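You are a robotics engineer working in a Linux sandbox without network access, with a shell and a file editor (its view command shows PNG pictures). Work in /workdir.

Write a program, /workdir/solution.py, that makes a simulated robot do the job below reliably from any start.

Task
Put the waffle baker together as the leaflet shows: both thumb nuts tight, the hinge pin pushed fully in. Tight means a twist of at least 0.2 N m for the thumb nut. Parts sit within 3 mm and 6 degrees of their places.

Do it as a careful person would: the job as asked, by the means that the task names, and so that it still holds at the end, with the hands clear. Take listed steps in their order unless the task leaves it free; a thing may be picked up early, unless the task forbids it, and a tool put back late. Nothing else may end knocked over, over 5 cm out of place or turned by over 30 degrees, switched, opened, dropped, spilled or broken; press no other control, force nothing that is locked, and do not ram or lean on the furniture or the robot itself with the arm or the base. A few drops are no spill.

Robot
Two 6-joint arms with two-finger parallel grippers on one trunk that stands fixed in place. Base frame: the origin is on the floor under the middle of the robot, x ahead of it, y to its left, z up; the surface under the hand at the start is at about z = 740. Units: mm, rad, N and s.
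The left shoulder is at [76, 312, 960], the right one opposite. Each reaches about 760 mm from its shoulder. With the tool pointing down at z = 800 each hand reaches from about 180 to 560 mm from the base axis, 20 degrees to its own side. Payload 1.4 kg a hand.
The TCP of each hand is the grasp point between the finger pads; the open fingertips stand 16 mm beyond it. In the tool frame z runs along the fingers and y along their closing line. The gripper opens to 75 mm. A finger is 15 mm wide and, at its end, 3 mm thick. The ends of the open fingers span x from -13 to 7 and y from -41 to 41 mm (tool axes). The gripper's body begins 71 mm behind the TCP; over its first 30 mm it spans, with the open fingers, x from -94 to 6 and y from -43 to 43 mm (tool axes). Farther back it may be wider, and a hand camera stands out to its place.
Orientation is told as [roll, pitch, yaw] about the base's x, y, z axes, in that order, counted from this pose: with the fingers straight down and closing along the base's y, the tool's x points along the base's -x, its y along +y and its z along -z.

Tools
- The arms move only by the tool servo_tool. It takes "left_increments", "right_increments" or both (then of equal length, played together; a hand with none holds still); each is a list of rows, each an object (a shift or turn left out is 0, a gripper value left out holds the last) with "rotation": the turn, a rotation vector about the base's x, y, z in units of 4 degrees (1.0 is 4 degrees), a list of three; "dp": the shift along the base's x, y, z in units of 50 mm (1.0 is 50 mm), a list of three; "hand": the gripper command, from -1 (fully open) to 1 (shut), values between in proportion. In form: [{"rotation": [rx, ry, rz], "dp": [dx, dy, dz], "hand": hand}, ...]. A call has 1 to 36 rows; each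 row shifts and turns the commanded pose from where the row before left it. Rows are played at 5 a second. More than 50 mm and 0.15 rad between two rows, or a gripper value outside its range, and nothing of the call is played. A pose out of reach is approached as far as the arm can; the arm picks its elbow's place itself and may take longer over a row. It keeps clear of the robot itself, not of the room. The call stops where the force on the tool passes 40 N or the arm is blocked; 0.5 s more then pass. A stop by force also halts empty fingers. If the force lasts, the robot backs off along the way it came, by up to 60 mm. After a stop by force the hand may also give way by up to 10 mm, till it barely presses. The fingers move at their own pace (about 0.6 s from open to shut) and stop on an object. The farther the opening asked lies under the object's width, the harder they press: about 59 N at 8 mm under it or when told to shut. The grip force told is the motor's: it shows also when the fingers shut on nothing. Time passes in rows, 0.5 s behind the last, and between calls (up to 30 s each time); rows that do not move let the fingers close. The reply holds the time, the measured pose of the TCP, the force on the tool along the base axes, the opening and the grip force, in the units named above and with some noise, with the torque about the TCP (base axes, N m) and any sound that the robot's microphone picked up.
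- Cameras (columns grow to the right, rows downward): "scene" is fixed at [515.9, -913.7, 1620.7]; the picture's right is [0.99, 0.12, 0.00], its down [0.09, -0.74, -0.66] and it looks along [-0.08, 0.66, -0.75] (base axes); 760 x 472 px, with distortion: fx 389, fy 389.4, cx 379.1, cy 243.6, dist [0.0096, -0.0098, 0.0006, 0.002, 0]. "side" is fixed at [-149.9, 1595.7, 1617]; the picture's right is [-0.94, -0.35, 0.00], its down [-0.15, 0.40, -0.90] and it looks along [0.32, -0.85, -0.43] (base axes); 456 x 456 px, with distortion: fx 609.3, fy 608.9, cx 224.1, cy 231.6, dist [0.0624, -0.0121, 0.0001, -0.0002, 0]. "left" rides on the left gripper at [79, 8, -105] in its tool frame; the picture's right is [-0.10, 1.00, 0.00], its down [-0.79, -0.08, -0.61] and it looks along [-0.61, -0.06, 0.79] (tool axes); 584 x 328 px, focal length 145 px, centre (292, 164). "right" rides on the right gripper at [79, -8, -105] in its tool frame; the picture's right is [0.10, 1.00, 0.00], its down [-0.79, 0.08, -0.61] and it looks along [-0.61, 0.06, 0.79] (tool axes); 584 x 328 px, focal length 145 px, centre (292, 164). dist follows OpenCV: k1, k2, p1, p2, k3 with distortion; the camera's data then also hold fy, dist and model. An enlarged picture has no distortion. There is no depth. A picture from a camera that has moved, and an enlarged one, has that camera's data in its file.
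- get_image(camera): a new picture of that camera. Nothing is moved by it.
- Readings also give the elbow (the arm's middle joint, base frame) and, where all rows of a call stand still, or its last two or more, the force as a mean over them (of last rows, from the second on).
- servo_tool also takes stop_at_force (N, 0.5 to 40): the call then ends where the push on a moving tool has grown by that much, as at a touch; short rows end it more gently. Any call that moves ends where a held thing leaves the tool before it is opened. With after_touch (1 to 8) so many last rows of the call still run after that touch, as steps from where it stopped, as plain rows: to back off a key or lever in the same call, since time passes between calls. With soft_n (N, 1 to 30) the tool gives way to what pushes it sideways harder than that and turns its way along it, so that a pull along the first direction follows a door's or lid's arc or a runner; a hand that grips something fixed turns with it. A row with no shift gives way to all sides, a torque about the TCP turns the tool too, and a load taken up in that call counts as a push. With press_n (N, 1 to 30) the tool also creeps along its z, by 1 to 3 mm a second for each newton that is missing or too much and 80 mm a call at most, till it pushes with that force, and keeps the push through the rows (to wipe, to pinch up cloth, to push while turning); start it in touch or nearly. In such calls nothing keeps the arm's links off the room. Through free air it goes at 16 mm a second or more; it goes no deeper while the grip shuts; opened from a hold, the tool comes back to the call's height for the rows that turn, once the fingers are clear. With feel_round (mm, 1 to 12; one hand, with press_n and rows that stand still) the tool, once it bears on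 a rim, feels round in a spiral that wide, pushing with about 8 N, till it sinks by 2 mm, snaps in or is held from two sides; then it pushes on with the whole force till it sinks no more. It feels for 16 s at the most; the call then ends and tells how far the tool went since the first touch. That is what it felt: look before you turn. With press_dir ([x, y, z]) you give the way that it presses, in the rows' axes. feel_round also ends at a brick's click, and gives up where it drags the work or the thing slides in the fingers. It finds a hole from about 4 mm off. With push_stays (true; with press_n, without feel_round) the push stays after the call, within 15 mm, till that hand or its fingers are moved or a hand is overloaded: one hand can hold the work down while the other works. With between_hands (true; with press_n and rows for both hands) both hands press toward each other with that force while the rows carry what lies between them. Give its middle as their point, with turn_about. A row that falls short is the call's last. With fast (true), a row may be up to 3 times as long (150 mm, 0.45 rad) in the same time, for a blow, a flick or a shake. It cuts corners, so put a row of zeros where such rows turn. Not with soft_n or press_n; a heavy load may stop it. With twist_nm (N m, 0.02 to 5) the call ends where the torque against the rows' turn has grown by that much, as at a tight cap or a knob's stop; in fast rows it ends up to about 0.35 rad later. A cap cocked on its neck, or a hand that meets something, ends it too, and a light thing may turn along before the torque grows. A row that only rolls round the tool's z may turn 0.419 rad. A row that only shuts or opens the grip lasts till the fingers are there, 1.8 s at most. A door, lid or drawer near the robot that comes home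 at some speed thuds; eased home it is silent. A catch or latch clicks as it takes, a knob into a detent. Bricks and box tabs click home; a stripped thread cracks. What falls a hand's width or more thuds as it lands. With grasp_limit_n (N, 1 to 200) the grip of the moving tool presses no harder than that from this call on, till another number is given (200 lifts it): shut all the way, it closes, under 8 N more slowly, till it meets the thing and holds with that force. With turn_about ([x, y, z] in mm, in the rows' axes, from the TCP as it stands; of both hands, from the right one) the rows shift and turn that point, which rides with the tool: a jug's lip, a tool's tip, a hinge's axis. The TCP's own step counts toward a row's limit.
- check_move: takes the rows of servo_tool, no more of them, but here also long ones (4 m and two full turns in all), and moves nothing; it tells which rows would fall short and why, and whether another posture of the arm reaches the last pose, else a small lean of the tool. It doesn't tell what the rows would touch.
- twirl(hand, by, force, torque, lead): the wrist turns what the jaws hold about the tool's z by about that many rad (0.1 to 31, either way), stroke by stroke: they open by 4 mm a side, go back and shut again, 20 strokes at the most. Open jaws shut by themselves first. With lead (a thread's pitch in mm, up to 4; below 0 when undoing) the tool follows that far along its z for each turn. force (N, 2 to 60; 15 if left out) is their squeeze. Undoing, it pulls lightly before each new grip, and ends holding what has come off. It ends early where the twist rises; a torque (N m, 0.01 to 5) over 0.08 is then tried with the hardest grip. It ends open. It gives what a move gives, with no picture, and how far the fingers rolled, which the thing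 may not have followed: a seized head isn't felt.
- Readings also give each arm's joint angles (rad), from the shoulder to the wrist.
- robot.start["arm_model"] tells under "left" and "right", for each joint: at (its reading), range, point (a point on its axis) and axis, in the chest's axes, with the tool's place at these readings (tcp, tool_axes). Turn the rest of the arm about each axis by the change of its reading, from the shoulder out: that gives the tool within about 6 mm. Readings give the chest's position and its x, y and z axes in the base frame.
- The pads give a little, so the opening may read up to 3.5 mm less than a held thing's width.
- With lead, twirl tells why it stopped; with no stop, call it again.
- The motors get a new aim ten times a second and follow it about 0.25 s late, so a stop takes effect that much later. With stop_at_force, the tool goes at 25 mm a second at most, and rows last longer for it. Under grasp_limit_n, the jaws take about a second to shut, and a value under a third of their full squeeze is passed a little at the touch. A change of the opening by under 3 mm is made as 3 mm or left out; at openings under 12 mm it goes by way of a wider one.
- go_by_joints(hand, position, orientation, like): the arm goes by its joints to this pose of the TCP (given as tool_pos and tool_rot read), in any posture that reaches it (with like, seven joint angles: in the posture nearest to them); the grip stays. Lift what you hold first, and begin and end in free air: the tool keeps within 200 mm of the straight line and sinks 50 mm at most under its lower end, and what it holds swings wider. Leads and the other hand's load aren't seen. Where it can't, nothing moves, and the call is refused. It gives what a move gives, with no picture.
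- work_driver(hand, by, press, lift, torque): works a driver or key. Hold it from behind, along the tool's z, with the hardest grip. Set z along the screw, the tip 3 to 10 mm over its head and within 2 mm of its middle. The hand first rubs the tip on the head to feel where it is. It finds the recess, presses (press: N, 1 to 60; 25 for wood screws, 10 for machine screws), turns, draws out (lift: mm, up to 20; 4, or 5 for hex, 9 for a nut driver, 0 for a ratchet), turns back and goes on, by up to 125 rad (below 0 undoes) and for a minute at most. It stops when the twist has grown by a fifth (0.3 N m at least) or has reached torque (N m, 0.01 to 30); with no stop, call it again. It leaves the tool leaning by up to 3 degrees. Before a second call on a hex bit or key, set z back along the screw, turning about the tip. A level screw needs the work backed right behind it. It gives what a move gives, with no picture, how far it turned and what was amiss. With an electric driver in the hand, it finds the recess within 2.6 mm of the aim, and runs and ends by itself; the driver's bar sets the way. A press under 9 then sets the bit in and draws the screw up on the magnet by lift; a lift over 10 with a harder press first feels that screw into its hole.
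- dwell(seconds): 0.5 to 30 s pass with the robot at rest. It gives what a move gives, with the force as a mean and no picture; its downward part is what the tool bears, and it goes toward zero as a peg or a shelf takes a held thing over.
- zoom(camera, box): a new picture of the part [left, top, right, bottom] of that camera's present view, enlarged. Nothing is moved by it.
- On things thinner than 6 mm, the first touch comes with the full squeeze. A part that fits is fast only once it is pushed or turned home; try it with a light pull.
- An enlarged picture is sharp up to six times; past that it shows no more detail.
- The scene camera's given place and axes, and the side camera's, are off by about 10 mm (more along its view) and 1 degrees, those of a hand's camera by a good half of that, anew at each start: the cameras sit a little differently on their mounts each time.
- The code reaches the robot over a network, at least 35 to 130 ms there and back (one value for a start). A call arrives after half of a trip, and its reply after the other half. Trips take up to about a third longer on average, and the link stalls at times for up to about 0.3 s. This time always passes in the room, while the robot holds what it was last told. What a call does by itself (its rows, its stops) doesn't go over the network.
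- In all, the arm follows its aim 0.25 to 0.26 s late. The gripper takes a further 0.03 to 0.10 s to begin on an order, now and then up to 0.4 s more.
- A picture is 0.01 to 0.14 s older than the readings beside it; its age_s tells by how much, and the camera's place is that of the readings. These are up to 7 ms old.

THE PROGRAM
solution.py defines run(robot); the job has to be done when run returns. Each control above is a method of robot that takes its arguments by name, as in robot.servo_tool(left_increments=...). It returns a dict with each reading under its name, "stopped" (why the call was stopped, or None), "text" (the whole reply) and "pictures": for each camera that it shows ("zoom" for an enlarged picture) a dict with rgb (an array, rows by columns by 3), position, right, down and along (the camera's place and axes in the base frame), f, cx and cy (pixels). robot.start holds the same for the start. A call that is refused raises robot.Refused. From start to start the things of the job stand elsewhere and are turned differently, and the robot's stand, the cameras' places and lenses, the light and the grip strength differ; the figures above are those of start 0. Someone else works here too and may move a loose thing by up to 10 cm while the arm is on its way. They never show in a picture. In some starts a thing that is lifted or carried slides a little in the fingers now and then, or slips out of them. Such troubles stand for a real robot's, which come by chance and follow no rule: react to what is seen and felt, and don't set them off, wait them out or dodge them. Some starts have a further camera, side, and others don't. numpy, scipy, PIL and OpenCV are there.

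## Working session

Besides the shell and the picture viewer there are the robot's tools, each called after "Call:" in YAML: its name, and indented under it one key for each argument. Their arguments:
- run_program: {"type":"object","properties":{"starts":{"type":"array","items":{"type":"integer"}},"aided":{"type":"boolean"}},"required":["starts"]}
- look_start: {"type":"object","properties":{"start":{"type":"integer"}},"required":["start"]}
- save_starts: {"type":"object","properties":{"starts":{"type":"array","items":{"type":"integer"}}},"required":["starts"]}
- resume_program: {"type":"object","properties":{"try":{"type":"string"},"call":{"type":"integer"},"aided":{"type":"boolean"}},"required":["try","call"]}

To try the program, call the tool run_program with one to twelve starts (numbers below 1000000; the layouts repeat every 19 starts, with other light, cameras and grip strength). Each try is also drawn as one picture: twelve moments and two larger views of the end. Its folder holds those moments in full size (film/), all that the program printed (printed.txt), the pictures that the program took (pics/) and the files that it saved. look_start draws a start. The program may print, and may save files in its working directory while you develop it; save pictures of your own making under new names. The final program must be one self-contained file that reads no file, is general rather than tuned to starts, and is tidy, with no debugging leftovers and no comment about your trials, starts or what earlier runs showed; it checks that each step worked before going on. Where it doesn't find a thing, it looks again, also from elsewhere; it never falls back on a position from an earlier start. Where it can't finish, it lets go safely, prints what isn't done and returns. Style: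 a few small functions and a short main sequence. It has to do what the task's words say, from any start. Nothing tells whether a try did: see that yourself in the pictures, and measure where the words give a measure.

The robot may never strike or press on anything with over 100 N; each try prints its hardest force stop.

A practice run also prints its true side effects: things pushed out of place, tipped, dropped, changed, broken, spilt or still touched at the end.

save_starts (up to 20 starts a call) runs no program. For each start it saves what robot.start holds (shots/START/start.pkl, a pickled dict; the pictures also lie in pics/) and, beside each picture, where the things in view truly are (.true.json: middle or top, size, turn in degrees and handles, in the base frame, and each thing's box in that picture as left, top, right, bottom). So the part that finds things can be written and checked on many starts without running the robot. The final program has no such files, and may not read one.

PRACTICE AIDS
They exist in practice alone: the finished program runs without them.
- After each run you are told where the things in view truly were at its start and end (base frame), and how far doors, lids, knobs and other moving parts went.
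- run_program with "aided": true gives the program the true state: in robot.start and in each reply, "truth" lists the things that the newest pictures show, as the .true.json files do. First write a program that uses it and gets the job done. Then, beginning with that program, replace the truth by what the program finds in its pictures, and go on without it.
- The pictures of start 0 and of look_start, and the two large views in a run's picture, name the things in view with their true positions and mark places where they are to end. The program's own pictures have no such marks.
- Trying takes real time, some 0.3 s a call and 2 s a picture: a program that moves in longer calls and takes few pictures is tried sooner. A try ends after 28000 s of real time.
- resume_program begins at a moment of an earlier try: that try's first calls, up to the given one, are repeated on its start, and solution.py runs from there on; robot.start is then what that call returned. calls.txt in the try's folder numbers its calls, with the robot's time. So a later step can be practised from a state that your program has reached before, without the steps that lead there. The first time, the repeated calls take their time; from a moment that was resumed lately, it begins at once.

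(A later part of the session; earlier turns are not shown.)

```bash
cd /workdir && cat src/30*.py src/40*.py src/50*.py src/60*.py
```

```text
# ---------------------------------------------------------------- fitting a shape to a picture

RANDOM = np.random.default_rng(0)


def sample(image, pixels):
    return cv2.remap(image, pixels.astype(np.float32), None, cv2.INTER_LINEAR, borderMode=cv2.BORDER_REPLICATE)


class View:
    """A picture from a hand camera, prepared for finding edges. Poses here are in the camera's frame."""

    def __init__(self, picture, hands):
        self.rgb, self.focal = picture['rgb'], picture['f']
        self.centre = np.array([picture['cx'], picture['cy']]) - 0.5
        self.light = cv2.GaussianBlur(np.log(self.rgb + np.float32(20)), (0, 0), 0.8)
        self.depths = self.hand_depths(hands)
        du, dv = (cv2.Sobel(self.light, -1, *order, scale=1 / 8) for order in ((1, 0), (0, 1)))
        strength = (du * du + dv * dv).mean(2)
        self.grain = max(np.sqrt(np.median(strength)), 0.004)
        nearby = cv2.dilate(strength, np.ones((5, 5), np.uint8))
        self.directions = {0: np.dstack([(du * du - dv * dv).mean(2), (2 * du * dv).mean(2)])
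                           * ((self.depths > 0) / (nearby + (4 * self.grain) ** 2))[..., None]}

    def pixels(self, points):
        return points[..., :2] * (self.focal / np.maximum(points[..., 2:], 1)) + self.centre

    def hand_depths(self, hands):
        """How far the camera sees at each pixel before it meets a hand; zero at the border and for its own hand."""
        depths = np.zeros(self.rgb.shape[:2], np.float32)
        depths[3:-3, 3:-3] = 2000
        for tool, width, own in hands:
            body = list(itertools.product((8, -40 if own else -94), (-66, 66), (-54, -125)))
            for corners in (apply(tool, corners) for corners in fingers(width) + [body]):
                if own or corners[:, 2].min() > 20:
                    hull, depth = cv2.convexHull(self.pixels(corners).astype(np.int32)), 0 if own else corners[3, 2]
                    covered = cv2.fillConvexPoly(np.zeros(depths.shape, np.uint8), hull, 1)
                    cv2.polylines(covered, [hull], True, 1, int(self.focal / 70) + 2)
                    np.minimum(depths, depth, out=depths, where=covered > 0)
        return depths

    def in_sight(self, points):
        return (20 < points[:, 2]) & (points[:, 2] < sample(self.depths, self.pixels(points)[None])[0])

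    def shows(self, shape, place):
        """The share of the shape that lies in the picture and beside the hands."""
        return self.in_sight(apply(place, shape.edges[:, :3])).mean()

    def edges(self, shape, place, others=()):
        """The shape's edge points that can be seen, and their normals in the picture."""
        eye = inv(place)[:3, 3]
        points, along = shape.outline(eye)
        seen = apply(place, points)
        pixels = self.pixels(seen)
        shown = self.in_sight(seen)
        for solid, where in [(shape, place), *others]:
            if shown.any():
                shown[shown] = ~solid.hides(apply(inv(where), seen[shown]), inv(where)[:3, 3])
        tangents = unit(self.pixels(apply(place, points + 0.1 * along)) - pixels)
        return points[shown], tangents[shown] @ [[0, 1], [-1, 0]]

    def bias(self, shape, place, others):
        """The covariance of a fitted pose that comes from edges lying a little off where the shape has them."""
        points = np.r_[self.edges(shape, place, others)[0], np.eye(3)]
        middle, size = points.mean(0), norm(points.std(0))
        ways = np.r_[0.25 * np.eye(6)[:3], [np.r_[0.3 / size * (middle - inv(place)[:3, 3]), 0, 0, 0]],
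                     0.2 / size * np.c_[np.cross(middle, np.eye(3)), np.eye(3)]]
        return ways.T @ ways

    def agreement(self, place, points, normals, twists, blur):
        """For each small change of the pose, how well the picture's edges run like the shape's: up to about 1."""
        if blur not in self.directions:
            self.directions[blur] = cv2.GaussianBlur(self.directions[0], (0, 0), blur) * np.hypot(1, blur)
        motions = np.concatenate([np.broadcast_to(np.eye(3)[:, None], (3, len(points), 3)),
                                  np.cross(np.eye(3)[:, None], points)]) @ place[:3, :3].T
        seen = (twists.astype(np.float32) @ motions.reshape(6, -1).astype(np.float32)).reshape(len(twists), -1, 3)
        found = sample(self.directions[blur], self.pixels(seen + apply(place, points).astype(np.float32)))
        doubled = np.c_[normals[:, 0] ** 2 - normals[:, 1] ** 2, 2 * normals.prod(1)]
        return np.minimum(np.einsum('npk,pk->np', found, doubled), 1).mean(1)

    def contrast(self, shape, place, shifts):
        """For each shift of the shape, how clearly its tint stands out: up to 0.5."""
        if shape.tint is None:
            return np.full(len(shifts), 0.5)
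        tinted, plain = (sample(self.light, self.pixels(apply(place, points + shifts[:, None]))) @ shape.tint
                         for points in (shape.tinted, shape.plain))
        return np.clip(tinted.mean(1) - np.sort(plain)[:, -3], 0, 0.5)

    def leverage(self, place, points, normals):
        """How many pixels each edge point moves along its normal for a change of the pose."""
        seen = apply(place, points)
        push = np.c_[normals, -(normals * seen[:, :2]).sum(1) / seen[:, 2]] * self.focal / seen[:, 2:] @ place[:3, :3]
        return np.c_[push, np.cross(points, push)]

    def offsets(self, pixels, normals, reach):
        """How far along each normal the picture's edge lies, and whether there is one."""
        steps = np.arange(-reach - 1, reach + 1.1, 0.5)
        track = pixels[:, None] + steps[:, None] * normals[:, None]
        profile = sum(sample(self.light, track + side * normals[:, None, ::-1] * [1, -1]) for side in (-1.5, 0, 1.5)) / 3
        slope = np.sqrt(((profile[:, 2:] - profile[:, :-2]) ** 2).mean(2))
        before, here, after = slope[:, :-2], slope[:, 1:-1], slope[:, 2:]
        peaks = (here > before) & (here >= after) & (here > 2 * self.grain)
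        merit = peaks * np.sqrt(here) * np.exp(-1.4 * (steps[2:-2] / reach) ** 2)
        best = np.arange(len(pixels)), merit.argmax(1)
        between = 0.25 * (before - after)[best] / np.minimum((before - 2 * here + after)[best], -1e-9)
        return steps[2:-2][best[1]] + between, merit[best] > 0


def rough_fits(view, shape, guess, spread, others):
    """Searches the likely poses, coarse to fine, and gives the few best as changes of the guess."""
    points, normals = view.edges(shape, guess, others)
    if len(points) < 12:
        return []
    points, normals = (a[::len(points) // 200 + 1] for a in (points, normals))
    leverage, sure = view.leverage(guess, points, normals), inv(spread)
    stiffness = leverage.T @ leverage / len(points)
    doubt = np.sqrt(np.trace(stiffness @ spread))
    best, scatter = np.zeros((1, 6)), 1.5 * spread
    for blur in [b for b in (8, 5, 3, 2) if b < 0.6 * doubt] + [1.5, 1]:
        twists = best[RANDOM.integers(len(best), size=1500)]
        twists = np.r_[best, twists + RANDOM.normal(size=twists.shape) @ np.linalg.cholesky(scatter).T]
        merit = view.agreement(guess, points, normals, twists, blur) - 0.004 * (twists @ sure * twists).sum(1)
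        best, scatter = twists[np.argsort(-merit)[:60]], inv(sure + stiffness / (0.6 * blur) ** 2)
    distinct = []
    for twist in best:
        if all((twist - other) @ stiffness @ (twist - other) > 4 for other in distinct):
            distinct.append(twist)
    return distinct[:3]


def fine_fit(view, shape, guess, spread, others, twist):
    """Draws the edge points onto the nearest edges. Gives the quality of the fit, the pose and its covariance."""
    place, sure = guess @ exp(twist), inv(spread)
    for reach in (4, 3, 2.5, 2, 2):
        points, normals = view.edges(shape, place, others)
        if len(points) < 12:
            return 0.0, guess, spread
        offset, found = view.offsets(view.pixels(apply(place, points)), normals, reach)
        leverage, twist, step = view.leverage(place, points, normals), log(inv(guess) @ place), np.zeros(6)
        noise = np.hypot(0.4, 0.2 * view.focal / place[2, 3]) * np.sqrt(max(len(points) / 25, 1))
        for width in (reach, 0.6 * reach, 0.5 * reach, 0.5 * reach):
            weighted = leverage.T * found / (1 + ((offset - leverage @ step) / width) ** 2) ** 2 / noise ** 2
            left = inv(sure + weighted @ leverage)
            step = left @ (weighted @ offset - sure @ twist)
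        place = place @ exp(step)
    quality = view.agreement(place, points, normals, np.zeros((1, 6)), 0)[0]
    return quality * len(points) / (len(points) + 6) - 0.003 * twist @ sure @ twist, place, left


def fit(view, shape, guess, spread, others=()):
    fits = [fine_fit(view, shape, guess, spread, others, twist)
            for twist in rough_fits(view, shape, guess, spread, others)]
    return max(fits, key=lambda found: found[0], default=(0.0, guess, spread))


# ---------------------------------------------------------------- what is known

SEEN = 0.27  # the quality of a fit from which on it is believed


def doubt(mm, degrees):
    return np.r_[np.broadcast_to(mm, 3), np.broadcast_to(degrees, 3) * DEG]


class Belief:
    """A Kalman filter over the errors of the arms and the poses of the parts."""

    def __init__(self):
        self.mean, self.cov = np.zeros(0), np.zeros((0, 0))

    def add(self, sigma):
        self.mean, self.cov = np.pad(self.mean, (0, 6)), np.pad(self.cov, (0, 6))
        slots = slice(len(self.mean) - 6, len(self.mean))
        self.fade(slots, 0, sigma)
        return slots

    def fade(self, slots, kept, sigma):
        self.mean[slots] *= kept
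        self.cov[slots] *= kept
        self.cov[:, slots] *= kept
        self.cov[slots, slots] += np.diag(np.square(sigma))

    def slopes(self, predict):
        back, rows = inv(predict()), []
        for i in range(len(self.mean)):
            self.mean[i] += 1e-5
            change = back @ predict()
            self.mean[i] -= 1e-5
            rows.append(change[(0, 1, 2, 2, 0, 1), (3, 3, 3, 1, 2, 0)] / 1e-5)
        return np.transpose(rows)

    def spread(self, predict):
        slopes = self.slopes(predict)
        return slopes @ self.cov @ slopes.T

    def learn(self, predict, spread, place, left):
        """Takes in that a pose, predicted with this spread, has turned out to be this place with what spread is left."""
        slopes, before = self.slopes(predict), self.mean.copy()
        gain = self.cov @ slopes.T @ inv(spread)
        for _ in range(3):
            self.mean[:] = before + gain @ (log(inv(predict()) @ place) + slopes @ (self.mean - before))
        self.cov -= gain @ (spread - left) @ gain.T
        self.cov = (self.cov + self.cov.T) / 2


class Part:
    """A thing on the table, or one that goes with its holder: an arm, or the baker's base once it is mounted."""

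    def __init__(self, belief, name, shape):
        self.belief, self.name, self.shape = belief, name, shape
        self.slots = belief.add(np.ones(6))
        self.anchor, self.holder, self.route, self.mishaps = None, None, None, 0

    @property
    def known(self):
        return self.anchor is not None

    @property
    def held(self):
        return isinstance(self.holder, Arm)

    @property
    def pose(self):
        own = self.anchor @ exp(self.belief.mean[self.slots])
        return self.holder.pose @ own if self.holder else own

    def expect(self, place, sigma, holder=None):
        """Starts afresh from a guess."""
        self.anchor, self.holder = inv(holder.pose) @ place if holder else place, holder
        self.belief.fade(self.slots, 0, sigma)

    def loosen(self, sigma):
        self.belief.fade(self.slots, 1, sigma)


# ---------------------------------------------------------------- an arm and its camera

JOINT_ERROR = np.array([1.5, 1.5, 1.5, 2.5, 2.5, 2.5]) * DEG
JOINT_DRIFT = np.array([0.15, 0.2, 0.2, 0.3, 0.3, 0.3]) * DEG
EMPTY = 0.8  # shut fingers that hold nothing read less than this


def camera_pose(picture):
    left, _, right = np.linalg.svd(np.c_[picture['right'], picture['down'], picture['along']])
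    return pose(left @ right, picture['position'])


class Arm:
    """Moves are asked for in true poses; reading and aim are in the motors' terms, which are some degrees off."""

    def __init__(self, robot, belief, side):
        self.robot, self.belief, self.side = robot, belief, side
        self.sign = 1 if side == 'left' else -1
        self.root = robot.start['chest position'] + np.array([60.0, 300 * self.sign, 0])
        self.offsets, self.drift, self.lens = (belief.add(s) for s in (JOINT_ERROR, JOINT_DRIFT, doubt(5, 0.6)))
        self.read(robot.start)
        self.aim, self.other = self.reading, None
        self.mount = inv(self.reading) @ camera_pose(robot.start['pictures'][side])
        self.wide = robot.start['pictures'][side]

    def read(self, reply):
        angles, at = reply[self.side + '_tool_rot'], reply[self.side + '_tool_pos']
        self.reading = pose(Rotation.from_euler('xyz', angles).as_matrix(), at) @ DOWN
        self.posture = postures(self.root, self.reading)
        self.width, self.force = reply[self.side + '_width'], np.array(reply[self.side + '_wrist_force'])
        self.torque = np.array(reply[self.side + '_torque'])

    @property
    def errors(self):
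        return self.belief.mean[self.offsets] + self.belief.mean[self.drift]

    @property
    def pose(self):
        return joint_frames(self.root, self.posture + self.errors)[-1]

    @property
    def commanded(self):
        return joint_frames(self.root, postures(self.root, self.aim) + self.errors)[-1]

    @property
    def camera(self):
        return self.pose @ self.mount @ exp(self.belief.mean[self.lens])

    def snap(self, points, masked=True):
        """An enlarged picture that frames these points."""
        size = np.array(self.wide['rgb'].shape[1::-1], float)
        seen = apply(inv(self.camera), points)
        pixels = np.clip(seen[:, :2] / np.maximum(seen[:, 2:], 1) * self.wide['f'] + size / 2, 0, size)
        half = size / 2 * np.clip((np.ptp(pixels, axis=0) / size).max(), 1 / 6, 0.99)
        middle = np.clip((pixels.min(0) + pixels.max(0)) / 2, half + 0.01, size - half - 0.01)
        picture = self.robot.zoom(camera=self.side, box=np.r_[middle - half, middle + half].tolist())['pictures']['zoom']
        self.reading = camera_pose(picture) @ inv(self.mount)
        self.posture = postures(self.root, self.reading)
        return View(picture, [(inv(self.camera) @ arm.pose, arm.width, arm is self) for arm in (self, self.other) if masked])

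    def unsettle(self, amount):
        """The changing part of the joints' error is forgotten as the posture changes, and any move adds backlash."""
        self.belief.fade(self.drift, np.exp(-amount), JOINT_DRIFT * np.sqrt(1.15 - np.exp(-2 * amount)))

    def posture_for(self, tool):
        """What the joints read when the tool is truly there, or as near as they allow."""
        low, high = JOINT_LOW + 0.02, JOINT_HIGH - 0.02
        return np.clip(postures(self.root, tool, low[2] + self.errors[2]) - self.errors, low, high)

    def sweep(self, start, end, fineness=1):
        """The poses of the tool on the way from one posture to another."""
        count = int(np.ceil(fineness * norm((end - start) * [16, 9, 9, 7, 7, 8])))
        return np.array([joint_frames(self.root, posture + self.errors)[-1] for posture in np.linspace(start, end, count + 1)])

    def rows(self, path, width=None):
        """The rows that lead through these poses, or that stand still for the fingers where a width is given instead."""
        rows = []
        for tool in path:
            if np.isscalar(tool):
                rows += [{'hand': 1 - 2 * tool / 75}, {}]
                continue
            aim = joint_frames(self.root, self.posture_for(tool))[-1]
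            step, self.aim = gap(self.aim, aim), aim
            count = int(max(norm(step[:3]) / 45, norm(step[3:]) / 0.145)) + 1
            rows += [{'dp': (step[:3] / count / 50).tolist(), 'rotation': (step[3:] / count / (4 * DEG)).tolist()}] * count
        if width is not None:
            rows[0] = dict(rows[0], hand=1 - 2 * width / 75)
        return rows

    def play(self, path, width=None, **options):
        """Like all moves, it tells whether it was cut short."""
        rows = self.rows(path, width)
        for first in range(0, len(rows), 36):
            self.reply = self.robot.servo_tool(**{self.side + '_increments': rows[first:first + 36]}, **options)
            before = self.posture
            self.read(self.reply)
            self.unsettle(norm(self.posture - before) / 2)
            if self.reply['stopped'] or 'short by' in self.reply['text']:
                self.aim = self.reading
                return True
        return False

    def grip(self, width, **options):
        self.play([width], **options)

    def glide(self, *targets, pace=12, **options):
        """Straight moves from the present aim, at this many mm a row."""
        path = []
        for start, end in zip((self.commanded, *targets), targets):
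            way = gap(start, end)
            count = int(max(norm(way[:3]), 250 * norm(way[3:])) / pace) + 1
            path += [moved(start, way * (i + 1) / count) for i in range(count)]
        return self.play(path, **options)

    def nudge(self, step, **options):
        return self.glide(moved(self.commanded, step), **options)

    def rise(self, height):
        return self.glide(shift(z=height) @ self.commanded)

    def settle(self, target, within=0.8):
        """Goes to a pose in free air, and makes up for what the soft joints leave."""
        for gain in (1, 0.7, 0.7):
            left = gap(self.pose, target)
            if max(norm(left[:3]), 100 * norm(left[3:])) > within and self.nudge(gain * left):
                raise Trouble(f'the {self.side} hand was stopped')


# ---------------------------------------------------------------- looking for the parts

SMALL = ('nut', 'pin')


def resting(x, y, yaw, name):
    """The pose of a part that lies on the table."""
    place = shift(x, y, TABLE) @ turn(Z, yaw)
    return place @ shift(z=9.5) @ turn(Y, 5 * DEG) if name == 'pin' else place


def slide(view, camera, part, places, reach):
    """Slides the part over the table round each of the places. Gives where it matches best for each, the best first."""
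    step, blur = (2.5, 1.5) if part.name in SMALL else (4, 3)
    shifts, found = np.array(list(itertools.product(*[np.arange(-reach, reach + 1, step)] * 2, [0]))), []
    for place in places:
        guess, own = inv(camera) @ place, shifts @ place[:3, :3]
        points, normals = view.edges(part.shape, guess)
        if view.shows(part.shape, guess) > 0.6:
            some = slice(None, None, len(points) // 160 + 1)
            merit = view.agreement(guess, points[some], normals[some], np.c_[own, 0 * own], blur)
            merit = merit + 0.6 * view.contrast(part.shape, guess, own)
            found.append((merit.max(), shift(*shifts[merit.argmax()]) @ place))
    return [place for _, place in sorted(found, key=lambda entry: -entry[0])]


def distinct(places, count):
    kept = []
    for place in places:
        if len(kept) < count and all(norm(apply(place, 40 * X) - apply(other, 40 * X)) > 20 for other in kept):
            kept.append(place)
    return kept


def candidates(view, camera, part, cells, others=()):
    """Where in these cells of the table the part may lie: (quality, pose), the best first."""
    yaws, found = np.arange(0, 360, 360 if part.name in ('nut', 'ring') else 6) * DEG, []
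    peaks = slide(view, camera, part, [resting(*cell, yaw, part.name) for cell in cells
                                       for yaw in yaws[::{'pin': 10, 'board': 15}.get(part.name, 60)]], 30)
    for other in others:
        back = inv(other.pose)
        peaks = [peak for peak in peaks
                 if not other.shape.hides(apply(back, [[*peak[:2, 3], TABLE + 12]]), (back @ camera)[:3, 3], skin=-2)]
    for peak in distinct([shift(*peak[:3, 3]) for peak in peaks], 4):
        for place in distinct(slide(view, camera, part, [resting(*peak[:2, 3], yaw, part.name) for yaw in yaws], 16), 2):
            quality, seen, _ = fit(view, part.shape, inv(camera) @ place, np.diag(doubt((5, 5, 10), 4) ** 2))
            whole = view.shows(part.shape, seen) > (0.95 if part.name in SMALL else 0.6)
            if whole and view.contrast(part.shape, seen, np.zeros((1, 3))) > 0.15:
                found.append((quality, resting(*place[:2, 3], heading(camera @ seen), part.name)))
    return sorted(found, key=lambda entry: -entry[0])


class Bench:
    """The robot's arms and the parts, as far as they are known."""

    def __init__(self, robot):
        self.robot, self.belief = robot, Belief()
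        self.left, self.right = self.arms = [Arm(robot, self.belief, side) for side in ('left', 'right')]
        self.left.other, self.right.other = self.right, self.left
        shapes = [('base', base_shape()), ('board', board_shape()), ('ring', ring_shape()), ('grid', grid_shape()),
                  ('lid', lid_shape()), ('pin', pin_shape()), ('nut', nut_shape()), ('nut', nut_shape())]
        self.parts = [Part(self.belief, *entry) for entry in shapes]
        self.base, self.board, self.ring, self.grid, self.lid, self.pin, *self.nuts = self.parts
        self.fingers = Part(self.belief, 'fingers', None)

    def others(self, *parts):
        return [part for part in self.parts if part.known and part not in parts]

    def nearest_arm(self, point):
        return self.left if point[1] > 0 else self.right

    def load(self, arm):
        return next((part for part in self.others() if part.holder is arm), None)

    def baker(self, *but):
        """The base and what is mounted on it."""
        return [part for part in self.others(*but) if self.base in (part, part.holder)]


def observe(bench, arm, view, part):
    """Fits a part in a picture, near where it is thought to be, and learns from it. Tells whether it is there."""
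    def in_camera():
        return inv(arm.camera) @ part.pose

    others = [(other.shape, inv(arm.camera) @ other.pose) for other in bench.others(part)]
    spread = bench.belief.spread(in_camera) + view.bias(part.shape, in_camera(), others)
    quality, place, left = fit(view, part.shape, in_camera(), spread, others)
    if part in bench.others(bench.base) and part.holder in (arm, None):
        slid = doubt(5, 10) if part.held else doubt((8, 8, 1), (1, 1, 6))
        wider = fit(view, part.shape, in_camera(), spread + np.diag(slid ** 2), others)
        if wider[0] > max(quality, SEEN) + 0.05:
            part.loosen(slid)
            spread, (quality, place, left) = spread + np.diag(slid ** 2), wider
    if quality > SEEN:
        bench.belief.learn(in_camera, spread, place, left)
    return quality > SEEN


def around(points, margin):
    return (np.reshape(points, (-1, 1, 3)) + margin * np.r_[np.eye(3), -np.eye(3)]).reshape(-1, 3)


def look(bench, arm, *parts, at=None):
    """One picture of these parts, or of these points. Gives the parts that were seen."""
    if at is None:
        at = around(np.concatenate([apply(part.pose, part.shape.edges[:, :3]) for part in parts]), 12)
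    view = arm.snap(at)
    parts = sorted(parts, key=lambda part: (part.held, -len(view.edges(part.shape, inv(arm.camera) @ part.pose)[0])))
    return [part for part in parts if observe(bench, arm, view, part)]


def calibrate(bench, arm):
    """The outline of the fingers tells where the camera sits on the hand."""
    bench.fingers.expect(arm.pose, doubt(0.7, 0.7), arm)
    for width in (75, 35):
        arm.grip(width)
        bench.fingers.shape = finger_shape(arm.width)
        view = arm.snap(around(apply(arm.pose, bench.fingers.shape.edges[:, :3]), 4), masked=False)
        observe(bench, arm, view, bench.fingers)
```

```bash
cd /workdir && cat src/70*.py src/75*.py src/80*.py
```

```text
# ---------------------------------------------------------------- moving through free air

def hand_spheres(width):
    """Points with radii that cover the fingers, the gripper's body, the wrist and the camera."""
    rows = [np.linspace([*corners[a], 0], [*corners[b], 0], 6) for corners in fingers(width)
            for a, b in ((0, 1), (1, 2), (3, 4), (4, 5), (3, 6), (0, 9), (5, 8), (4, 9))]
    rows += [np.linspace([x, -36, -79, 9], [x, 36, -79, 9], 5) for x in (-1, -30, -58, -87)]
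    rows += [np.linspace([-44, 0, -115, 36], [-44, 0, -230, 45], 4), np.linspace([10, 0, -125, 12], [88, 0, -116, 24], 4)]
    return np.concatenate(rows)


def part_spheres(part, place=np.eye(4)):
    edges = part.shape.edges[::len(part.shape.edges) // 80 + 1]
    return np.c_[apply(place, edges[:, :3]), abs(edges[:, 9])]


def body_shape():
    """The slab that the arms stand on."""
    shape = Shape()
    shape.box((-80, -455, 805), (178, 455, 885))
    for y in (-300, 300):
        shape.rod((60, y, 885), 140, 65)
    return shape


def clearance(bench, places, spheres, skip=None):
    """For each pose of the spheres, how far they stay from things, and how far above the table."""
    points = spheres[:, :3] @ np.swapaxes(places[..., :3, :3], -1, -2) + places[..., None, :3, 3]
    free = body_shape().distance(points)
    for part in bench.others(skip):
        if not part.held:
            own = apply(inv(part.pose), points)
            near = (abs(own) < abs(part.shape.edges[:, :3]).max(0) + 60).all(-1)
            free[near] = np.minimum(free[near], part.shape.distance(own[near]))
    if bench.base.known:
        x, y, z = np.moveaxis(apply(inv(bench.base.pose), points), -1, 0)
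        from_leaflet = np.max([0.82 * (134 - x) + 0.57 * z, abs(y) - 320, abs(z - 155) - 120], 0)
        free = np.minimum(free, from_leaflet)
    return (free - spheres[:, 3]).min(-1), (points[..., 2] - spheres[:, 3]).min(-1) - TABLE


def travel(bench, arm, target, width=None):
    """Up, across as low as is safe, and down to a pose in free air."""
    start, load, spheres, lowest = arm.pose, bench.load(arm), hand_spheres(max(arm.width, width or 0)), 65
    if load:
        spheres, lowest = np.r_[spheres, part_spheres(load, inv(start) @ load.pose)], 15 if load.name in SMALL else 110
    for height in min(start[2, 3], target[2, 3]) + np.arange(0, 260, 10):
        ends = [arm.posture_for(shift(z=max(height - end[2, 3], 0)) @ end) for end in (start, target)]
        free, above = clearance(bench, arm.sweep(*ends, fineness=2), spheres)
        if free.min() > 22 and above.min() > lowest:
            break
    sag = postures(arm.root, arm.aim) - arm.posture
    stops = sag + [arm.posture_for(start), *ends, arm.posture_for(target)]
    if arm.glide(*np.concatenate([arm.sweep(a, b)[1:] for a, b in zip(stops, stops[1:])]), pace=34, width=width):
        raise Trouble(f'the {arm.side} hand was stopped on its way')


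def park(bench, arm):
    home = shift(300, 430 * arm.sign, 1000) @ turn(Z, 0.5 * arm.sign) @ turn(Y, -0.2) @ DOWN
    if norm(gap(arm.pose, home)[:3]) > 40:
        travel(bench, arm, home)


def vantage(bench, arm, spot, distance, swerve=0, lean=0):
    """A pose from which the camera sees the spot beside the fingers, leaning as nearly as asked as there is room for."""
    facing = np.arctan2(*(spot - arm.root)[1::-1]) + swerve * DEG
    tools = np.array([shift(*spot) @ turn(Z, facing) @ turn(Y, -degrees * DEG) @ DOWN @ shift(0.2 * far - 79, 0, 105 - far)
                      for far in (distance, distance + 60) for degrees in sorted(range(-30, 70, 5), key=lambda d: abs(d - lean))])
    hand = hand_spheres(40)
    own = apply(inv(arm.other.pose), [apply(tool, hand[:, :3]) for tool in tools])
    apart = (norm(own[:, :, None] - hand[:, :3], axis=-1) - hand[:, 3] - hand[:, 3:]).min((1, 2))
    ease = np.min([joint_room(postures(arm.root, tools)) / 0.2, clearance(bench, tools, hand)[0] / 25, apart / 70], 0)
    return tools[np.minimum(ease, 1).argmax()]


# ---------------------------------------------------------------- finding the parts

SPOTS = np.array([(x, side * y, TABLE) for side in (1, -1) for x, y in (
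    (530, 60), (500, 260), (520, 500), (300, 500), (290, 300), (320, 100), (640, 200), (640, 420), (420, 400), (430, 620))])


def on_table(name):
    """How closely a lying part keeps to its guess. The small parts may lie on the board, or against it."""
    return {'nut': doubt((6, 6, 6), 0.5), 'pin': doubt(6, (0.5, 12, 8))}.get(name, doubt((10, 10, 0.3), (0.2, 0.2, 4)))


def face(bench, arm, spot, distance, swerve):
    park(bench, arm.other)
    travel(bench, arm, vantage(bench, arm, spot, distance, swerve), width=0)


def spot_parts(bench, spot, distance, parts, swerve=0):
    """Looks at the table round a spot, and notes which of the parts lie there."""
    arm, reach = bench.nearest_arm(spot), 0.45 * distance
    face(bench, arm, spot, distance, swerve)
    cells = spot + np.array(list(itertools.product(*[np.arange(-300, 301, 60)] * 2, [0])))
    cells = cells[norm(cells - spot, axis=1) < reach + 30]
    view = arm.snap(spot + hoop(reach * (1.4 if bench.base in parts else 0.8), 0))
    for part in bench.others(*parts):
        if not part.holder and part.name not in SMALL and view.shows(part.shape, inv(arm.camera) @ part.pose) > 0.4:
            observe(bench, arm, view, part)
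    for part in parts:
        part.anchor = part.holder = None
        for quality, place in candidates(view, arm.camera, part, cells[:, :2], bench.others())[:1]:
            part.expect(place, on_table(part.name))
            if quality < 0.33 or not observe(bench, arm, view, part):
                part.anchor = None


def confirm(bench, part, swerve):
    """Looks again from nearer, straight at the place where the part has just been seen."""
    distance = {'base': 440, 'nut': 230, 'pin': 230}.get(part.name, 360)
    spot_parts(bench, np.r_[part.pose[:2, 3], TABLE], distance, [part], swerve)


def survey(bench, parts, first):
    """Looks over the table from a first spot outward, and then again from other sides, until the parts are found."""
    first = np.r_[first[:2], TABLE]
    for swerve, spot in itertools.product((0, -30), sorted([first, *SPOTS], key=lambda spot: norm(spot - first))):
        missing = [part for part in parts if not part.known]
        if missing:
            spot_parts(bench, spot, 440, missing, swerve)
        for part in missing:
            if part.known:
                confirm(bench, part, swerve + 25)


def find_all(bench):
    survey(bench, [bench.base], (540, 10))
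    if not bench.base.known:
        raise Trouble('the base is nowhere to be seen')
    survey(bench, [bench.lid, bench.grid], apply(bench.base.pose, (-50, -360, 0)))
    survey(bench, [bench.ring, bench.board, *bench.nuts, bench.pin], apply(bench.base.pose, (-80, 350, 0)))
    bench.nuts.sort(key=lambda nut: -nut.pose[1, 3] if nut.known else 0)
    say('FOUND', [p.name for p in bench.parts if p.known])


def look_again(bench, part, sigma):
    """Looks for a part that may have shifted, ever more widely and from three sides. Tells whether it is there."""
    first = bench.nearest_arm(part.pose[:3, 3])
    for arm, swerve, wider in ((first, 0, 0.3), (first, 25, 1), (first.other, 0, 1)):
        face(bench, arm, part.pose[:3, 3], 240 if part.name in SMALL else 400, swerve)
        part.loosen(wider * sigma)
        frame = around(apply(part.pose, part.shape.edges[:, :3]), 20 + wider * sigma[0])
        if part in look(bench, arm, *bench.baker(part) * (part is not bench.base), part, at=frame):
            return True
    return False


# ---------------------------------------------------------------- choosing grasps and places

PAD = np.array([(x, 0, z) for x in range(-60, 8) for z in range(-20, 17) if z < 23.5 + 1.1 * x and z < 15.3 + 0.11 * x]
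               + [(-13, 0, 16)])


def pinch(lean, depth):
    """The tool, closing along y and leaning toward x, with the origin between its pads and its tips this far below."""
    tool = turn(Y, -lean * DEG) @ DOWN
    pad = apply(tool, PAD)
    level = pad[:, 2].min() + depth
    return shift(-pad[abs(pad[:, 2] - level) < 1.5, 0].mean(), 0, -level) @ tool


def spins(step, axis=Z):
    return np.array([turn(axis, degrees * DEG) for degrees in range(0, 360, step)])


class Grasps:
    """Ways to hold a part: poses of the tool in its frame, how thick it is there, and how wide to open."""

    def __init__(self, places, leans, depth, thickness, opening, best_lean=10):
        pinches = [pinch(lean, depth) for lean in leans]
        self.tools = np.array([place @ tool for place in places for tool in pinches])
        self.costs = np.tile((np.subtract(leans, best_lean) / 60) ** 2, len(places))
        self.thickness, self.opening = thickness, opening


class Seat:
    """Where a part belongs on the base, and how it gets there.

    It comes in along `way`, is guided over the last `depth` mm, and must have its `marks` in line within `play` by then.
    It is turned to and fro by `wiggle` as it goes in, and may be let go with `slack` mm of the way left.
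    """

    def __init__(self, goals, way, depth, marks, play, wiggle=0, slack=1.5):
        self.goals, self.way, self.depth, self.marks = goals, way, depth, marks
        self.play, self.wiggle, self.slack = play, wiggle, slack

    def before(self, distance):
        return shift(*-distance * self.way)


GRASPS = {
    'ring': [Grasps([spin @ shift(0, 85.5, 13) @ flip for spin in spins(15) for flip in spins(180)], range(0, 41, 10), 8.5, 3, 20)],
    'grid': [Grasps([spin @ shift(x, 0, 13) for spin in spins(90) for x in (-19, 14)], range(0, 41, 10), 3, 3.4, 7.5)],
    'lid': [Grasps(shift(6, 0, 54) @ spins(180), range(-10, 41, 5), 10, 18.5, 40)],
    'nut': [Grasps(spins(15) @ shift(z=13), range(-40, 51, 5), 8, 26, 42)],
    'pin': [Grasps(shift(-4) @ spins(180), range(-40, 51, 5), 6.5, 17, 29, best_lean=40),
            Grasps([shift(-1) @ turn(X, roll * DEG) @ flip for roll in (-30, -20, -10, 10, 20, 30) for flip in spins(180)],
                   range(-20, 51, 10), 5, 17, 25),
            Grasps(shift(26) @ spins(180), range(-10, 41, 10), 4.5, 7, 16)],
}
RING_SEAT = Seat(shift(z=22) @ spins(15), -Z, 28, hoop(87, 0, 4), 2)
GRID_SEAT = Seat(shift(z=50) @ spins(180), -Z, 24, STUDS * [1, 1, 0], 0.9)
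NUT_SEATS = [Seat(shift(0, y, 66) @ spins(15), -Z, 8, np.zeros((1, 3)), 0.6, wiggle=20 * DEG) for y in STUDS[:, 1]]
LID_SEAT = Seat(shift(z=63) @ spins(360), -Z, 21, np.r_[hoop(75, 0, 4), [[100, 0, 15]]], 1)
PIN_SEAT = Seat(shift(*HINGE - 11 * Y) @ turn(Z, np.pi / 2) @ spins(5, X), Y, 56, np.array([0 * X, PIN_TIP]), 1.3, slack=35)


def strain(bench, arm, tools, part, width):
    """A cost for each pose of the tool: it grows near the joints' limits and near things, and is infinite beyond."""
    room = joint_room(postures(arm.root, tools) - arm.errors)
    cost = np.interp(room, [0.03, 0.12, 0.3, 1], [2, 0.6, 0.1, 0], left=np.inf)
    free, above = clearance(bench, tools[cost < np.inf], hand_spheres(width), part)
    cost[cost < np.inf] += (np.interp(free, [-4, 1, 4, 12], [6, 2, 0.3, 0], left=np.inf)
                            + np.interp(above, [-4, 1], [2, 0], left=np.inf))
    return cost


def free_places(bench, part):
    """Poses on the table where the part can be put down for a new grasp, and a cost for each."""
    step = 50 if part.name in SMALL else 70
    spots = [part.pose[:2, 3], *itertools.product(range(270, 560, step), range(-420, 421, step))]
    yaws = np.arange(0, 360, 360 if part.name in ('nut', 'ring') else 30) * DEG
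    places = np.array([resting(*spot, yaw, part.name) for spot in spots for yaw in yaws])
    cost = np.interp(clearance(bench, places, part_spheres(part), part)[0], [12, 50], [0.3, 0], left=np.inf)
    cost += sum(norm(places[:, :3, 3] - end.pose[:3, 3], axis=1) for end in (part, bench.base)) / 3000
    return places[cost < np.inf], cost[cost < np.inf]


class Route:
    """The cheapest way to bring a part to its seat, with up to two stops on the table to change hands or grasp."""

    def __init__(self, bench, part, seat):
        self.bench, self.part, self.seat = bench, part, seat
        self.stops, stop_costs = free_places(bench, part)
        holds = list(itertools.product(bench.arms, GRASPS[part.name]))
        here, at_stops, at_seat = (np.hstack(costs) for costs in zip(*(
            (self.lying(arm, grasps.tools, grasps, part.pose[None])[0], self.lying(arm, grasps.tools, grasps, self.stops),
             self.seating(arm, grasps.tools, grasps).min(0)) for arm, grasps in holds)))
        holding = np.hstack([0.7 + grasps.costs for _, grasps in holds]) + 0.15 * part.mishaps * RANDOM.random(len(here))
        onward = holding + at_seat
        for _ in range(2):
            self.after_stops = stop_costs + (at_stops + onward).min(1)
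            onward = holding + np.minimum(at_seat, (at_stops + self.after_stops[:, None]).min(0))
        if (here + onward).min() == np.inf:
            raise Trouble(f'the {part.name} is out of reach')
        choices = [(arm, grasps, tool) for arm, grasps in holds for tool in grasps.tools]
        self.arm, self.grasps, self.grasp = choices[(here + onward).argmin()]

    def lying(self, arm, tools, grasps, places):
        tools = places[:, None] @ tools
        can_lift = joint_room(postures(arm.root, shift(z=50) @ tools) - arm.errors) > 0.03
        return np.where(can_lift, strain(self.bench, arm, tools, self.part, grasps.opening), np.inf)

    def seating(self, arm, tools, grasps):
        seat = self.seat
        places = [seat.before(seat.depth + 15) @ seat.goals, *(seat.goals @ turn(Z, a) for a in {seat.wiggle, -seat.wiggle})]
        return strain(self.bench, arm, (self.bench.base.pose @ places)[:, :, None] @ tools, self.part, grasps.thickness + 4).max(0)

    def next_place(self):
        """For the part as it now lies in the hand: its goal on the base, or None if it has to stop first, and the stop."""
        hold = (inv(self.part.pose) @ self.arm.pose)[None]
        goals = self.seating(self.arm, hold, self.grasps)[:, 0]
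        stops = self.lying(self.arm, hold, self.grasps, self.stops)[:, 0] + np.minimum(self.after_stops, 99)
        return (self.seat.goals[goals.argmin()] if goals.min() < stops.min() else None), self.stops[stops.argmin()]
```

```bash
cd /workdir && cat src/85*.py src/88*.py src/90*.py; cat dev/full.py; cat build.sh; cat dev/ed.py
```

```text
# ---------------------------------------------------------------- handling the parts

def tool_for(part, place):
    """Where the hand must be for the part that it holds to be at this place."""
    return place @ inv(part.pose) @ part.holder.pose


def gripped(arm, grasps):
    return max(grasps.thickness - 4, EMPTY) < arm.width < grasps.thickness + 3


def take(bench, arm, part, grasps, grasp):
    park(bench, arm.other)
    travel(bench, arm, shift(z=45) @ part.pose @ grasp, grasps.opening)
    for height in (24, 20):
        if not look(bench, arm, part):
            raise Trouble(f'the {part.name} is not where it was')
        arm.settle(shift(z=height) @ part.pose @ grasp)
    arm.nudge(gap(arm.pose, part.pose @ grasp), pace=5, stop_at_force=20)
    say('DOWN', e6(inv(part.pose @ grasp) @ arm.pose), arm.force)
    arm.grip(0)
    say('GRIP', arm.width, e6(inv(part.pose @ grasp) @ arm.pose), arm.force)
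    if not gripped(arm, grasps):
        raise Trouble(f'the fingers have missed the {part.name}')
    part.expect(part.pose, doubt(2, 3), arm)
    arm.rise(25)
    check_hold(bench, arm, part)


def check_hold(bench, arm, part):
    if arm.width < EMPTY or not look(bench, arm, part):
        raise Trouble(f'the {part.name} has slipped')


def release(bench, arm, holder=None):
    """Takes the load off the fingers, opens them a little and draws them back."""
    arm.play([arm.pose, arm.width + (4.5 if arm.width < 6 else 11)])
    part = bench.load(arm)
    if part:
        part.expect(part.pose, doubt(2, 2), holder)
    arm.glide(shift(z=25) @ arm.commanded @ shift(z=-5), shift(z=45) @ arm.commanded @ shift(z=-15))


def put_down(bench, arm, part, place):
    travel(bench, arm, tool_for(part, shift(z=25) @ place))
    look(bench, arm, part)
    arm.settle(tool_for(part, shift(z=10) @ place), within=1.5)
    arm.nudge(gap(arm.pose, tool_for(part, shift(z=-3) @ place)), pace=4, stop_at_force=20)
    release(bench, arm)
    look(bench, arm, part)


def misfit(bench, part, seat, goal):
    """How far the part has yet to go along its way in, and how far its marks are out of line."""
    errors = apply(inv(bench.base.pose) @ part.pose, seat.marks) - apply(goal, seat.marks)
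    return -(errors @ seat.way).mean(), norm(np.cross(errors, seat.way), axis=1).max()


def sits(bench, part, seat):
    fits = [misfit(bench, part, seat, goal) for goal in seat.goals]
    say('SITS', part.name, *min(fits, key=lambda f: f[1]))
    return any(distance < seat.slack and miss < 2.8 for distance, miss in fits)


def post_observer(bench, arm, part, seat):
    """Brings the free hand's camera to the seat, and takes stock of the baker with both cameras."""
    spot = apply(bench.base.pose @ seat.goals[0], seat.marks).mean(0)
    travel(bench, arm.other, vantage(bench, arm.other, spot, 290, lean=55 if part.name == 'nut' else 35), width=0)
    for mounted in bench.baker(part):
        mounted.loosen(doubt((0.7, 0.7, 0.1), (0.05, 0.05, 0.4)))
    if not any([look(bench, eye, *bench.baker(part)) for eye in (arm, arm.other)]):
        raise Trouble('the base is not where it was')


def watch(bench, arm, part, seat):
    """Sees from two sides how the part stands to the baker. Tells whether it was seen."""
    part.loosen(doubt(0.4, 0.4))
    seen = [look(bench, eye, *bench.baker(part), part, at=around(apply(part.pose, seat.marks), 30)) for eye in (arm, arm.other)]
    return part in seen[0] + seen[1]


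def insert(bench, arm, part, seat, goal):
    """Steers the part into its seat by sight, step by step, and backs off where it catches."""
    way, distance = bench.base.pose[:3, :3] @ seat.way, seat.depth
    for count in range(40):
        if arm.width < EMPTY or not (watch(bench, arm, part, seat) or watch(bench, arm, part, seat)):
            break
        distance, miss = misfit(bench, part, seat, goal)
        pressed, inside = gap(arm.pose, arm.commanded)[:3] @ way, distance < seat.depth - 1.2
        say('INS', count, 'd', distance, 'miss', miss, 'pressed', pressed, arm.force)
        if distance < 0.5 or distance < 1.5 and pressed > 2 or distance < seat.slack and pressed > 20:
            return
        if pressed > (25 if part.name == 'pin' else 7):
            wanted = seat.depth + 3
        elif inside:
            wanted = max(distance - min(seat.depth / 3, 14), -2)
            goal = goal @ turn(Z, seat.wiggle * (-1) ** count)
        else:
            wanted = seat.depth + 2 + min(miss, 8) if miss > seat.play else min(distance - 2.5, seat.depth + 3)
        step = gap(arm.pose, tool_for(part, bench.base.pose @ seat.before(distance) @ goal))
        arm.nudge(0.7 * step + np.r_[(distance - wanted) * way, 0, 0, 0], pace=20 if inside and seat.wiggle else 4)
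    arm.glide(arm.pose, shift(*(distance - seat.depth - 20) * way) @ arm.pose, pace=6)
    raise Trouble(f'the {part.name} has not gone in')


def carry(bench, part, seat):
    """Takes the part to its seat, or to a stop on the table on the way there."""
    route = part.route = Route(bench, part, seat)
    arm = route.arm
    say('ROUTE', part.name, arm.side, e6(route.grasp @ DOWN))
    take(bench, arm, part, route.grasps, route.grasp)
    say('HELD', arm.width, e6(inv(part.pose) @ arm.pose @ inv(route.grasp)))
    goal, stop = route.next_place()
    if goal is None:
        say('STAGE', e6(stop))
        return put_down(bench, arm, part, stop)
    travel(bench, arm, tool_for(part, bench.base.pose @ seat.before(seat.depth + 18) @ goal))
    check_hold(bench, arm, part)
    post_observer(bench, arm, part, seat)
    insert(bench, arm, part, seat, goal)
    release(bench, arm, bench.base)
    if not (watch(bench, arm, part, seat) and sits(bench, part, seat)):
        raise Trouble(f'the {part.name} does not sit')


# ---------------------------------------------------------------- making the nuts and the pin fast

PITCH, NUT_DOWN = 1.0, 60.2


def nut_height(bench, nut):
    return (inv(bench.base.pose) @ nut.pose)[2, 3]


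def widest_stroke(bench, nut, seat):
    """The arm that can turn the nut farthest at one go, and its poses through that turn with the nut right down."""
    centre, found = bench.base.pose @ shift(*seat.goals[0][:2, 3], NUT_DOWN + 13), []
    for arm, lean in itertools.product(bench.arms, range(0, 51, 5)):
        tools = np.array([centre @ turn(Z, degrees * DEG) @ pinch(lean, 8) for degrees in range(168, -170, -7)])
        good = strain(bench, arm, np.array([tools, shift(z=8) @ tools]), nut, 38).max(0) < 0.8
        for ok, run in itertools.groupby(range(len(tools)), good.__getitem__):
            run = list(run)
            spare = max(len(run) - 20, 0) // 2
            found.append((ok * (min(len(run), 20) - lean / 12), arm, tools[run[spare:len(run) - spare]]))
    merit, arm, tools = max(found, key=lambda entry: entry[0])
    if merit <= 0:
        raise Trouble('there is no room to turn the nut')
    return arm, tools


def tighten(bench, nut, seat):
    """Turns the nut down, stroke by stroke, until it stands against a twist well over the one asked for."""
    arm, tools = widest_stroke(bench, nut, seat)
    say('STROKE', arm.side, len(tools), e6(tools[0] @ DOWN))
    park(bench, arm.other)
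    travel(bench, arm, shift(z=30) @ tools[len(tools) // 2], width=38)
    look(bench, arm, *bench.baker())
    arm.glide(shift(z=nut_height(bench, nut) - NUT_DOWN) @ tools[len(tools) // 2], pace=6)
    advance, height, stops = PITCH * 7 * (len(tools) - 1) / 360, nut_height(bench, nut) - NUT_DOWN, 0
    for count in range(int(9 / advance) + 4):
        stroke = list(shift(z=max(height - advance / 2, 0)) @ tools)
        now = np.argmin([norm(gap(arm.pose, tool)[3:]) for tool in stroke])
        if arm.play([38, *stroke[now::-1], 0]) or not gripped(arm, GRASPS['nut'][0]):
            raise Trouble('the fingers have missed the nut')
        stopped = arm.play(stroke[1:], twist_nm=0.5 if stops == 2 else 0.3)
        say('TURN', count, height, stopped, gap(stroke[0], arm.pose)[5] / DEG, arm.width, arm.torque * 100)
        if stops == 2:
            break
        stops = stops + 1 if stopped and 'torque' in (arm.reply['stopped'] or '') else 0
        height -= advance
        if stopped or count % 3 == 2:
            nut.loosen(doubt((0.1, 0.1, 1), 0.1))
            look(bench, arm, *bench.baker(), at=around(nut.pose[:3, 3], 30))
            height = nut_height(bench, nut) - NUT_DOWN
    release(bench, arm)
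    if stops < 2 or height > 1.2:
        raise Trouble('the nut is not tight')


def push_home(bench, pin, seat):
    """Pushes on the pin's head with the shut fingertips, ever harder, until it is seen to lie against the post."""
    head_end = bench.base.pose @ seat.goals @ shift(-10.8)
    tools = np.concatenate([head_end @ turn(Y, -lean * DEG) @ DOWN @ shift(*-FINGER[4]) for lean in (45, 40, 35, 30)])
    costs = np.array([strain(bench, arm, tools, pin, 0) + 0.3 * abs(tools[:, 2, 1]) for arm in bench.arms])
    arm, tool = bench.arms[costs.min(1).argmin()], tools[costs.min(0).argmin()]
    way, goal = bench.base.pose[:3, :3] @ seat.way, seat.goals[0]
    park(bench, arm.other)
    for beyond in (8, 25, 45):
        out = max(misfit(bench, pin, seat, goal)[0], 0)
        behind = shift(*-(out + 20) * way) @ tool
        travel(bench, arm, shift(z=40) @ behind, width=0)
        look(bench, arm, *bench.baker(), at=around(pin.pose[:3, 3], 50))
        arm.settle(behind)
        arm.nudge(gap(behind, shift(*beyond * way) @ tool), pace=4)
        say('PUSHED', e6(inv(head_end[0]) @ arm.pose @ shift(*FINGER[4])), arm.force)
        arm.glide(behind, shift(z=70) @ behind)
        pin.expect(bench.base.pose @ seat.before(out / 2) @ goal, doubt((out / 2 + 3, 0.2, 0.2), 0.3), bench.base)
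        seen = look(bench, arm, *bench.baker(), at=around(pin.pose[:3, 3], 50))
        say('HOME', *misfit(bench, pin, seat, goal))
        if pin in seen and misfit(bench, pin, seat, goal)[0] < 1:
            return
    raise Trouble('the pin is not fully in')


# ---------------------------------------------------------------- the job

def let_go(bench):
    """Puts down what is still held, and draws both hands back."""
    for arm in sorted(bench.arms, key=lambda arm: bench.load(arm) is not None):
        part = bench.load(arm)
        if part and arm.width > EMPTY:
            put_down(bench, arm, part, part.route.next_place()[1])
        elif part or arm.pose[2, 3] < TABLE + 120:
            release(bench, arm)
        park(bench, arm)


def take_stock(bench, part, seat):
    """Finds out anew where the base and the part are."""
    if not look_again(bench, bench.base, doubt((40, 40, 0), (0, 0, 5))):
        raise Trouble('the base is not to be seen')
    last = part.pose if part.known else bench.base.pose
    goal = min(bench.base.pose @ seat.goals, key=lambda goal: norm(gap(goal, last)[3:]))
    if part.known and norm(gap(goal, last)[:2]) < 70:
        for guess in (last, goal):
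            part.expect(guess, doubt(2, 2), bench.base)
            if look_again(bench, part, doubt(12, 8)):
                part.expect(part.pose, doubt(1, 1), bench.base if sits(bench, part, seat) else None)
                return
    part.anchor = part.holder = None
    survey(bench, [part], last[:3, 3])


def install(bench, part, seat, fasten=None):
    """Works on one part until it sits and is fast. After a mishap it takes stock and goes on from there."""
    in_doubt = False
    for _ in range(14):
        try:
            if in_doubt:
                let_go(bench)
                take_stock(bench, part, seat)
                in_doubt = False
            if not part.known:
                break
            if part.holder is bench.base:
                return fasten and fasten(bench, part, seat)
            carry(bench, part, seat)
        except (Trouble, bench.robot.Refused) as trouble:
            print(f'Mishap: {trouble}.')
            in_doubt, part.mishaps = True, part.mishaps + 1
    raise Trouble(f'the {part.name} could not be ' + ('fitted' if part.known else 'found'))


def run(robot):
    bench = Bench(robot)
    left_to_do = ['drip ring', 'grid', 'left thumb nut', 'right thumb nut', 'lid', 'hinge pin']
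    try:
        for arm in bench.arms:
            park(bench, arm)
            calibrate(bench, arm)
        find_all(bench)
        for step in ((bench.ring, RING_SEAT), (bench.grid, GRID_SEAT), *zip(bench.nuts, NUT_SEATS, [tighten] * 2),
                     (bench.lid, LID_SEAT), (bench.pin, PIN_SEAT, push_home)):
            install(bench, *step)
            say('DONE', left_to_do[0])
            left_to_do.pop(0)
        print('The waffle baker is together.')
    except (Trouble, robot.Refused) as trouble:
        print(f'Giving up, as {trouble}. Not done: {", ".join(left_to_do)}.')
    try:
        let_go(bench)
    except (Trouble, robot.Refused) as trouble:
        print(f'The hands may not be clear: {trouble}.')

run=wrap(run)
#!/bin/sh
# ./build.sh            -> final program (say lines stripped);  ./build.sh dev/tN.py -> with debug hooks and a test main
cd /workdir
if [ -z "$1" ]; then cat src/*.py | grep -v '^ *say(' > solution.py; else cat src/*.py dev/debug.py "$@" > solution.py; fi
python3 -m py_compile solution.py && wc -l solution.py
def sub(f,a,b):
    import glob
    f=glob.glob(f'/workdir/src/{f}*')[0] if f[0].isdigit() else f
    s=open(f).read();assert s.count(a)==1,(f,a,s.count(a));open(f,'w').write(s.replace(a,b))
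```

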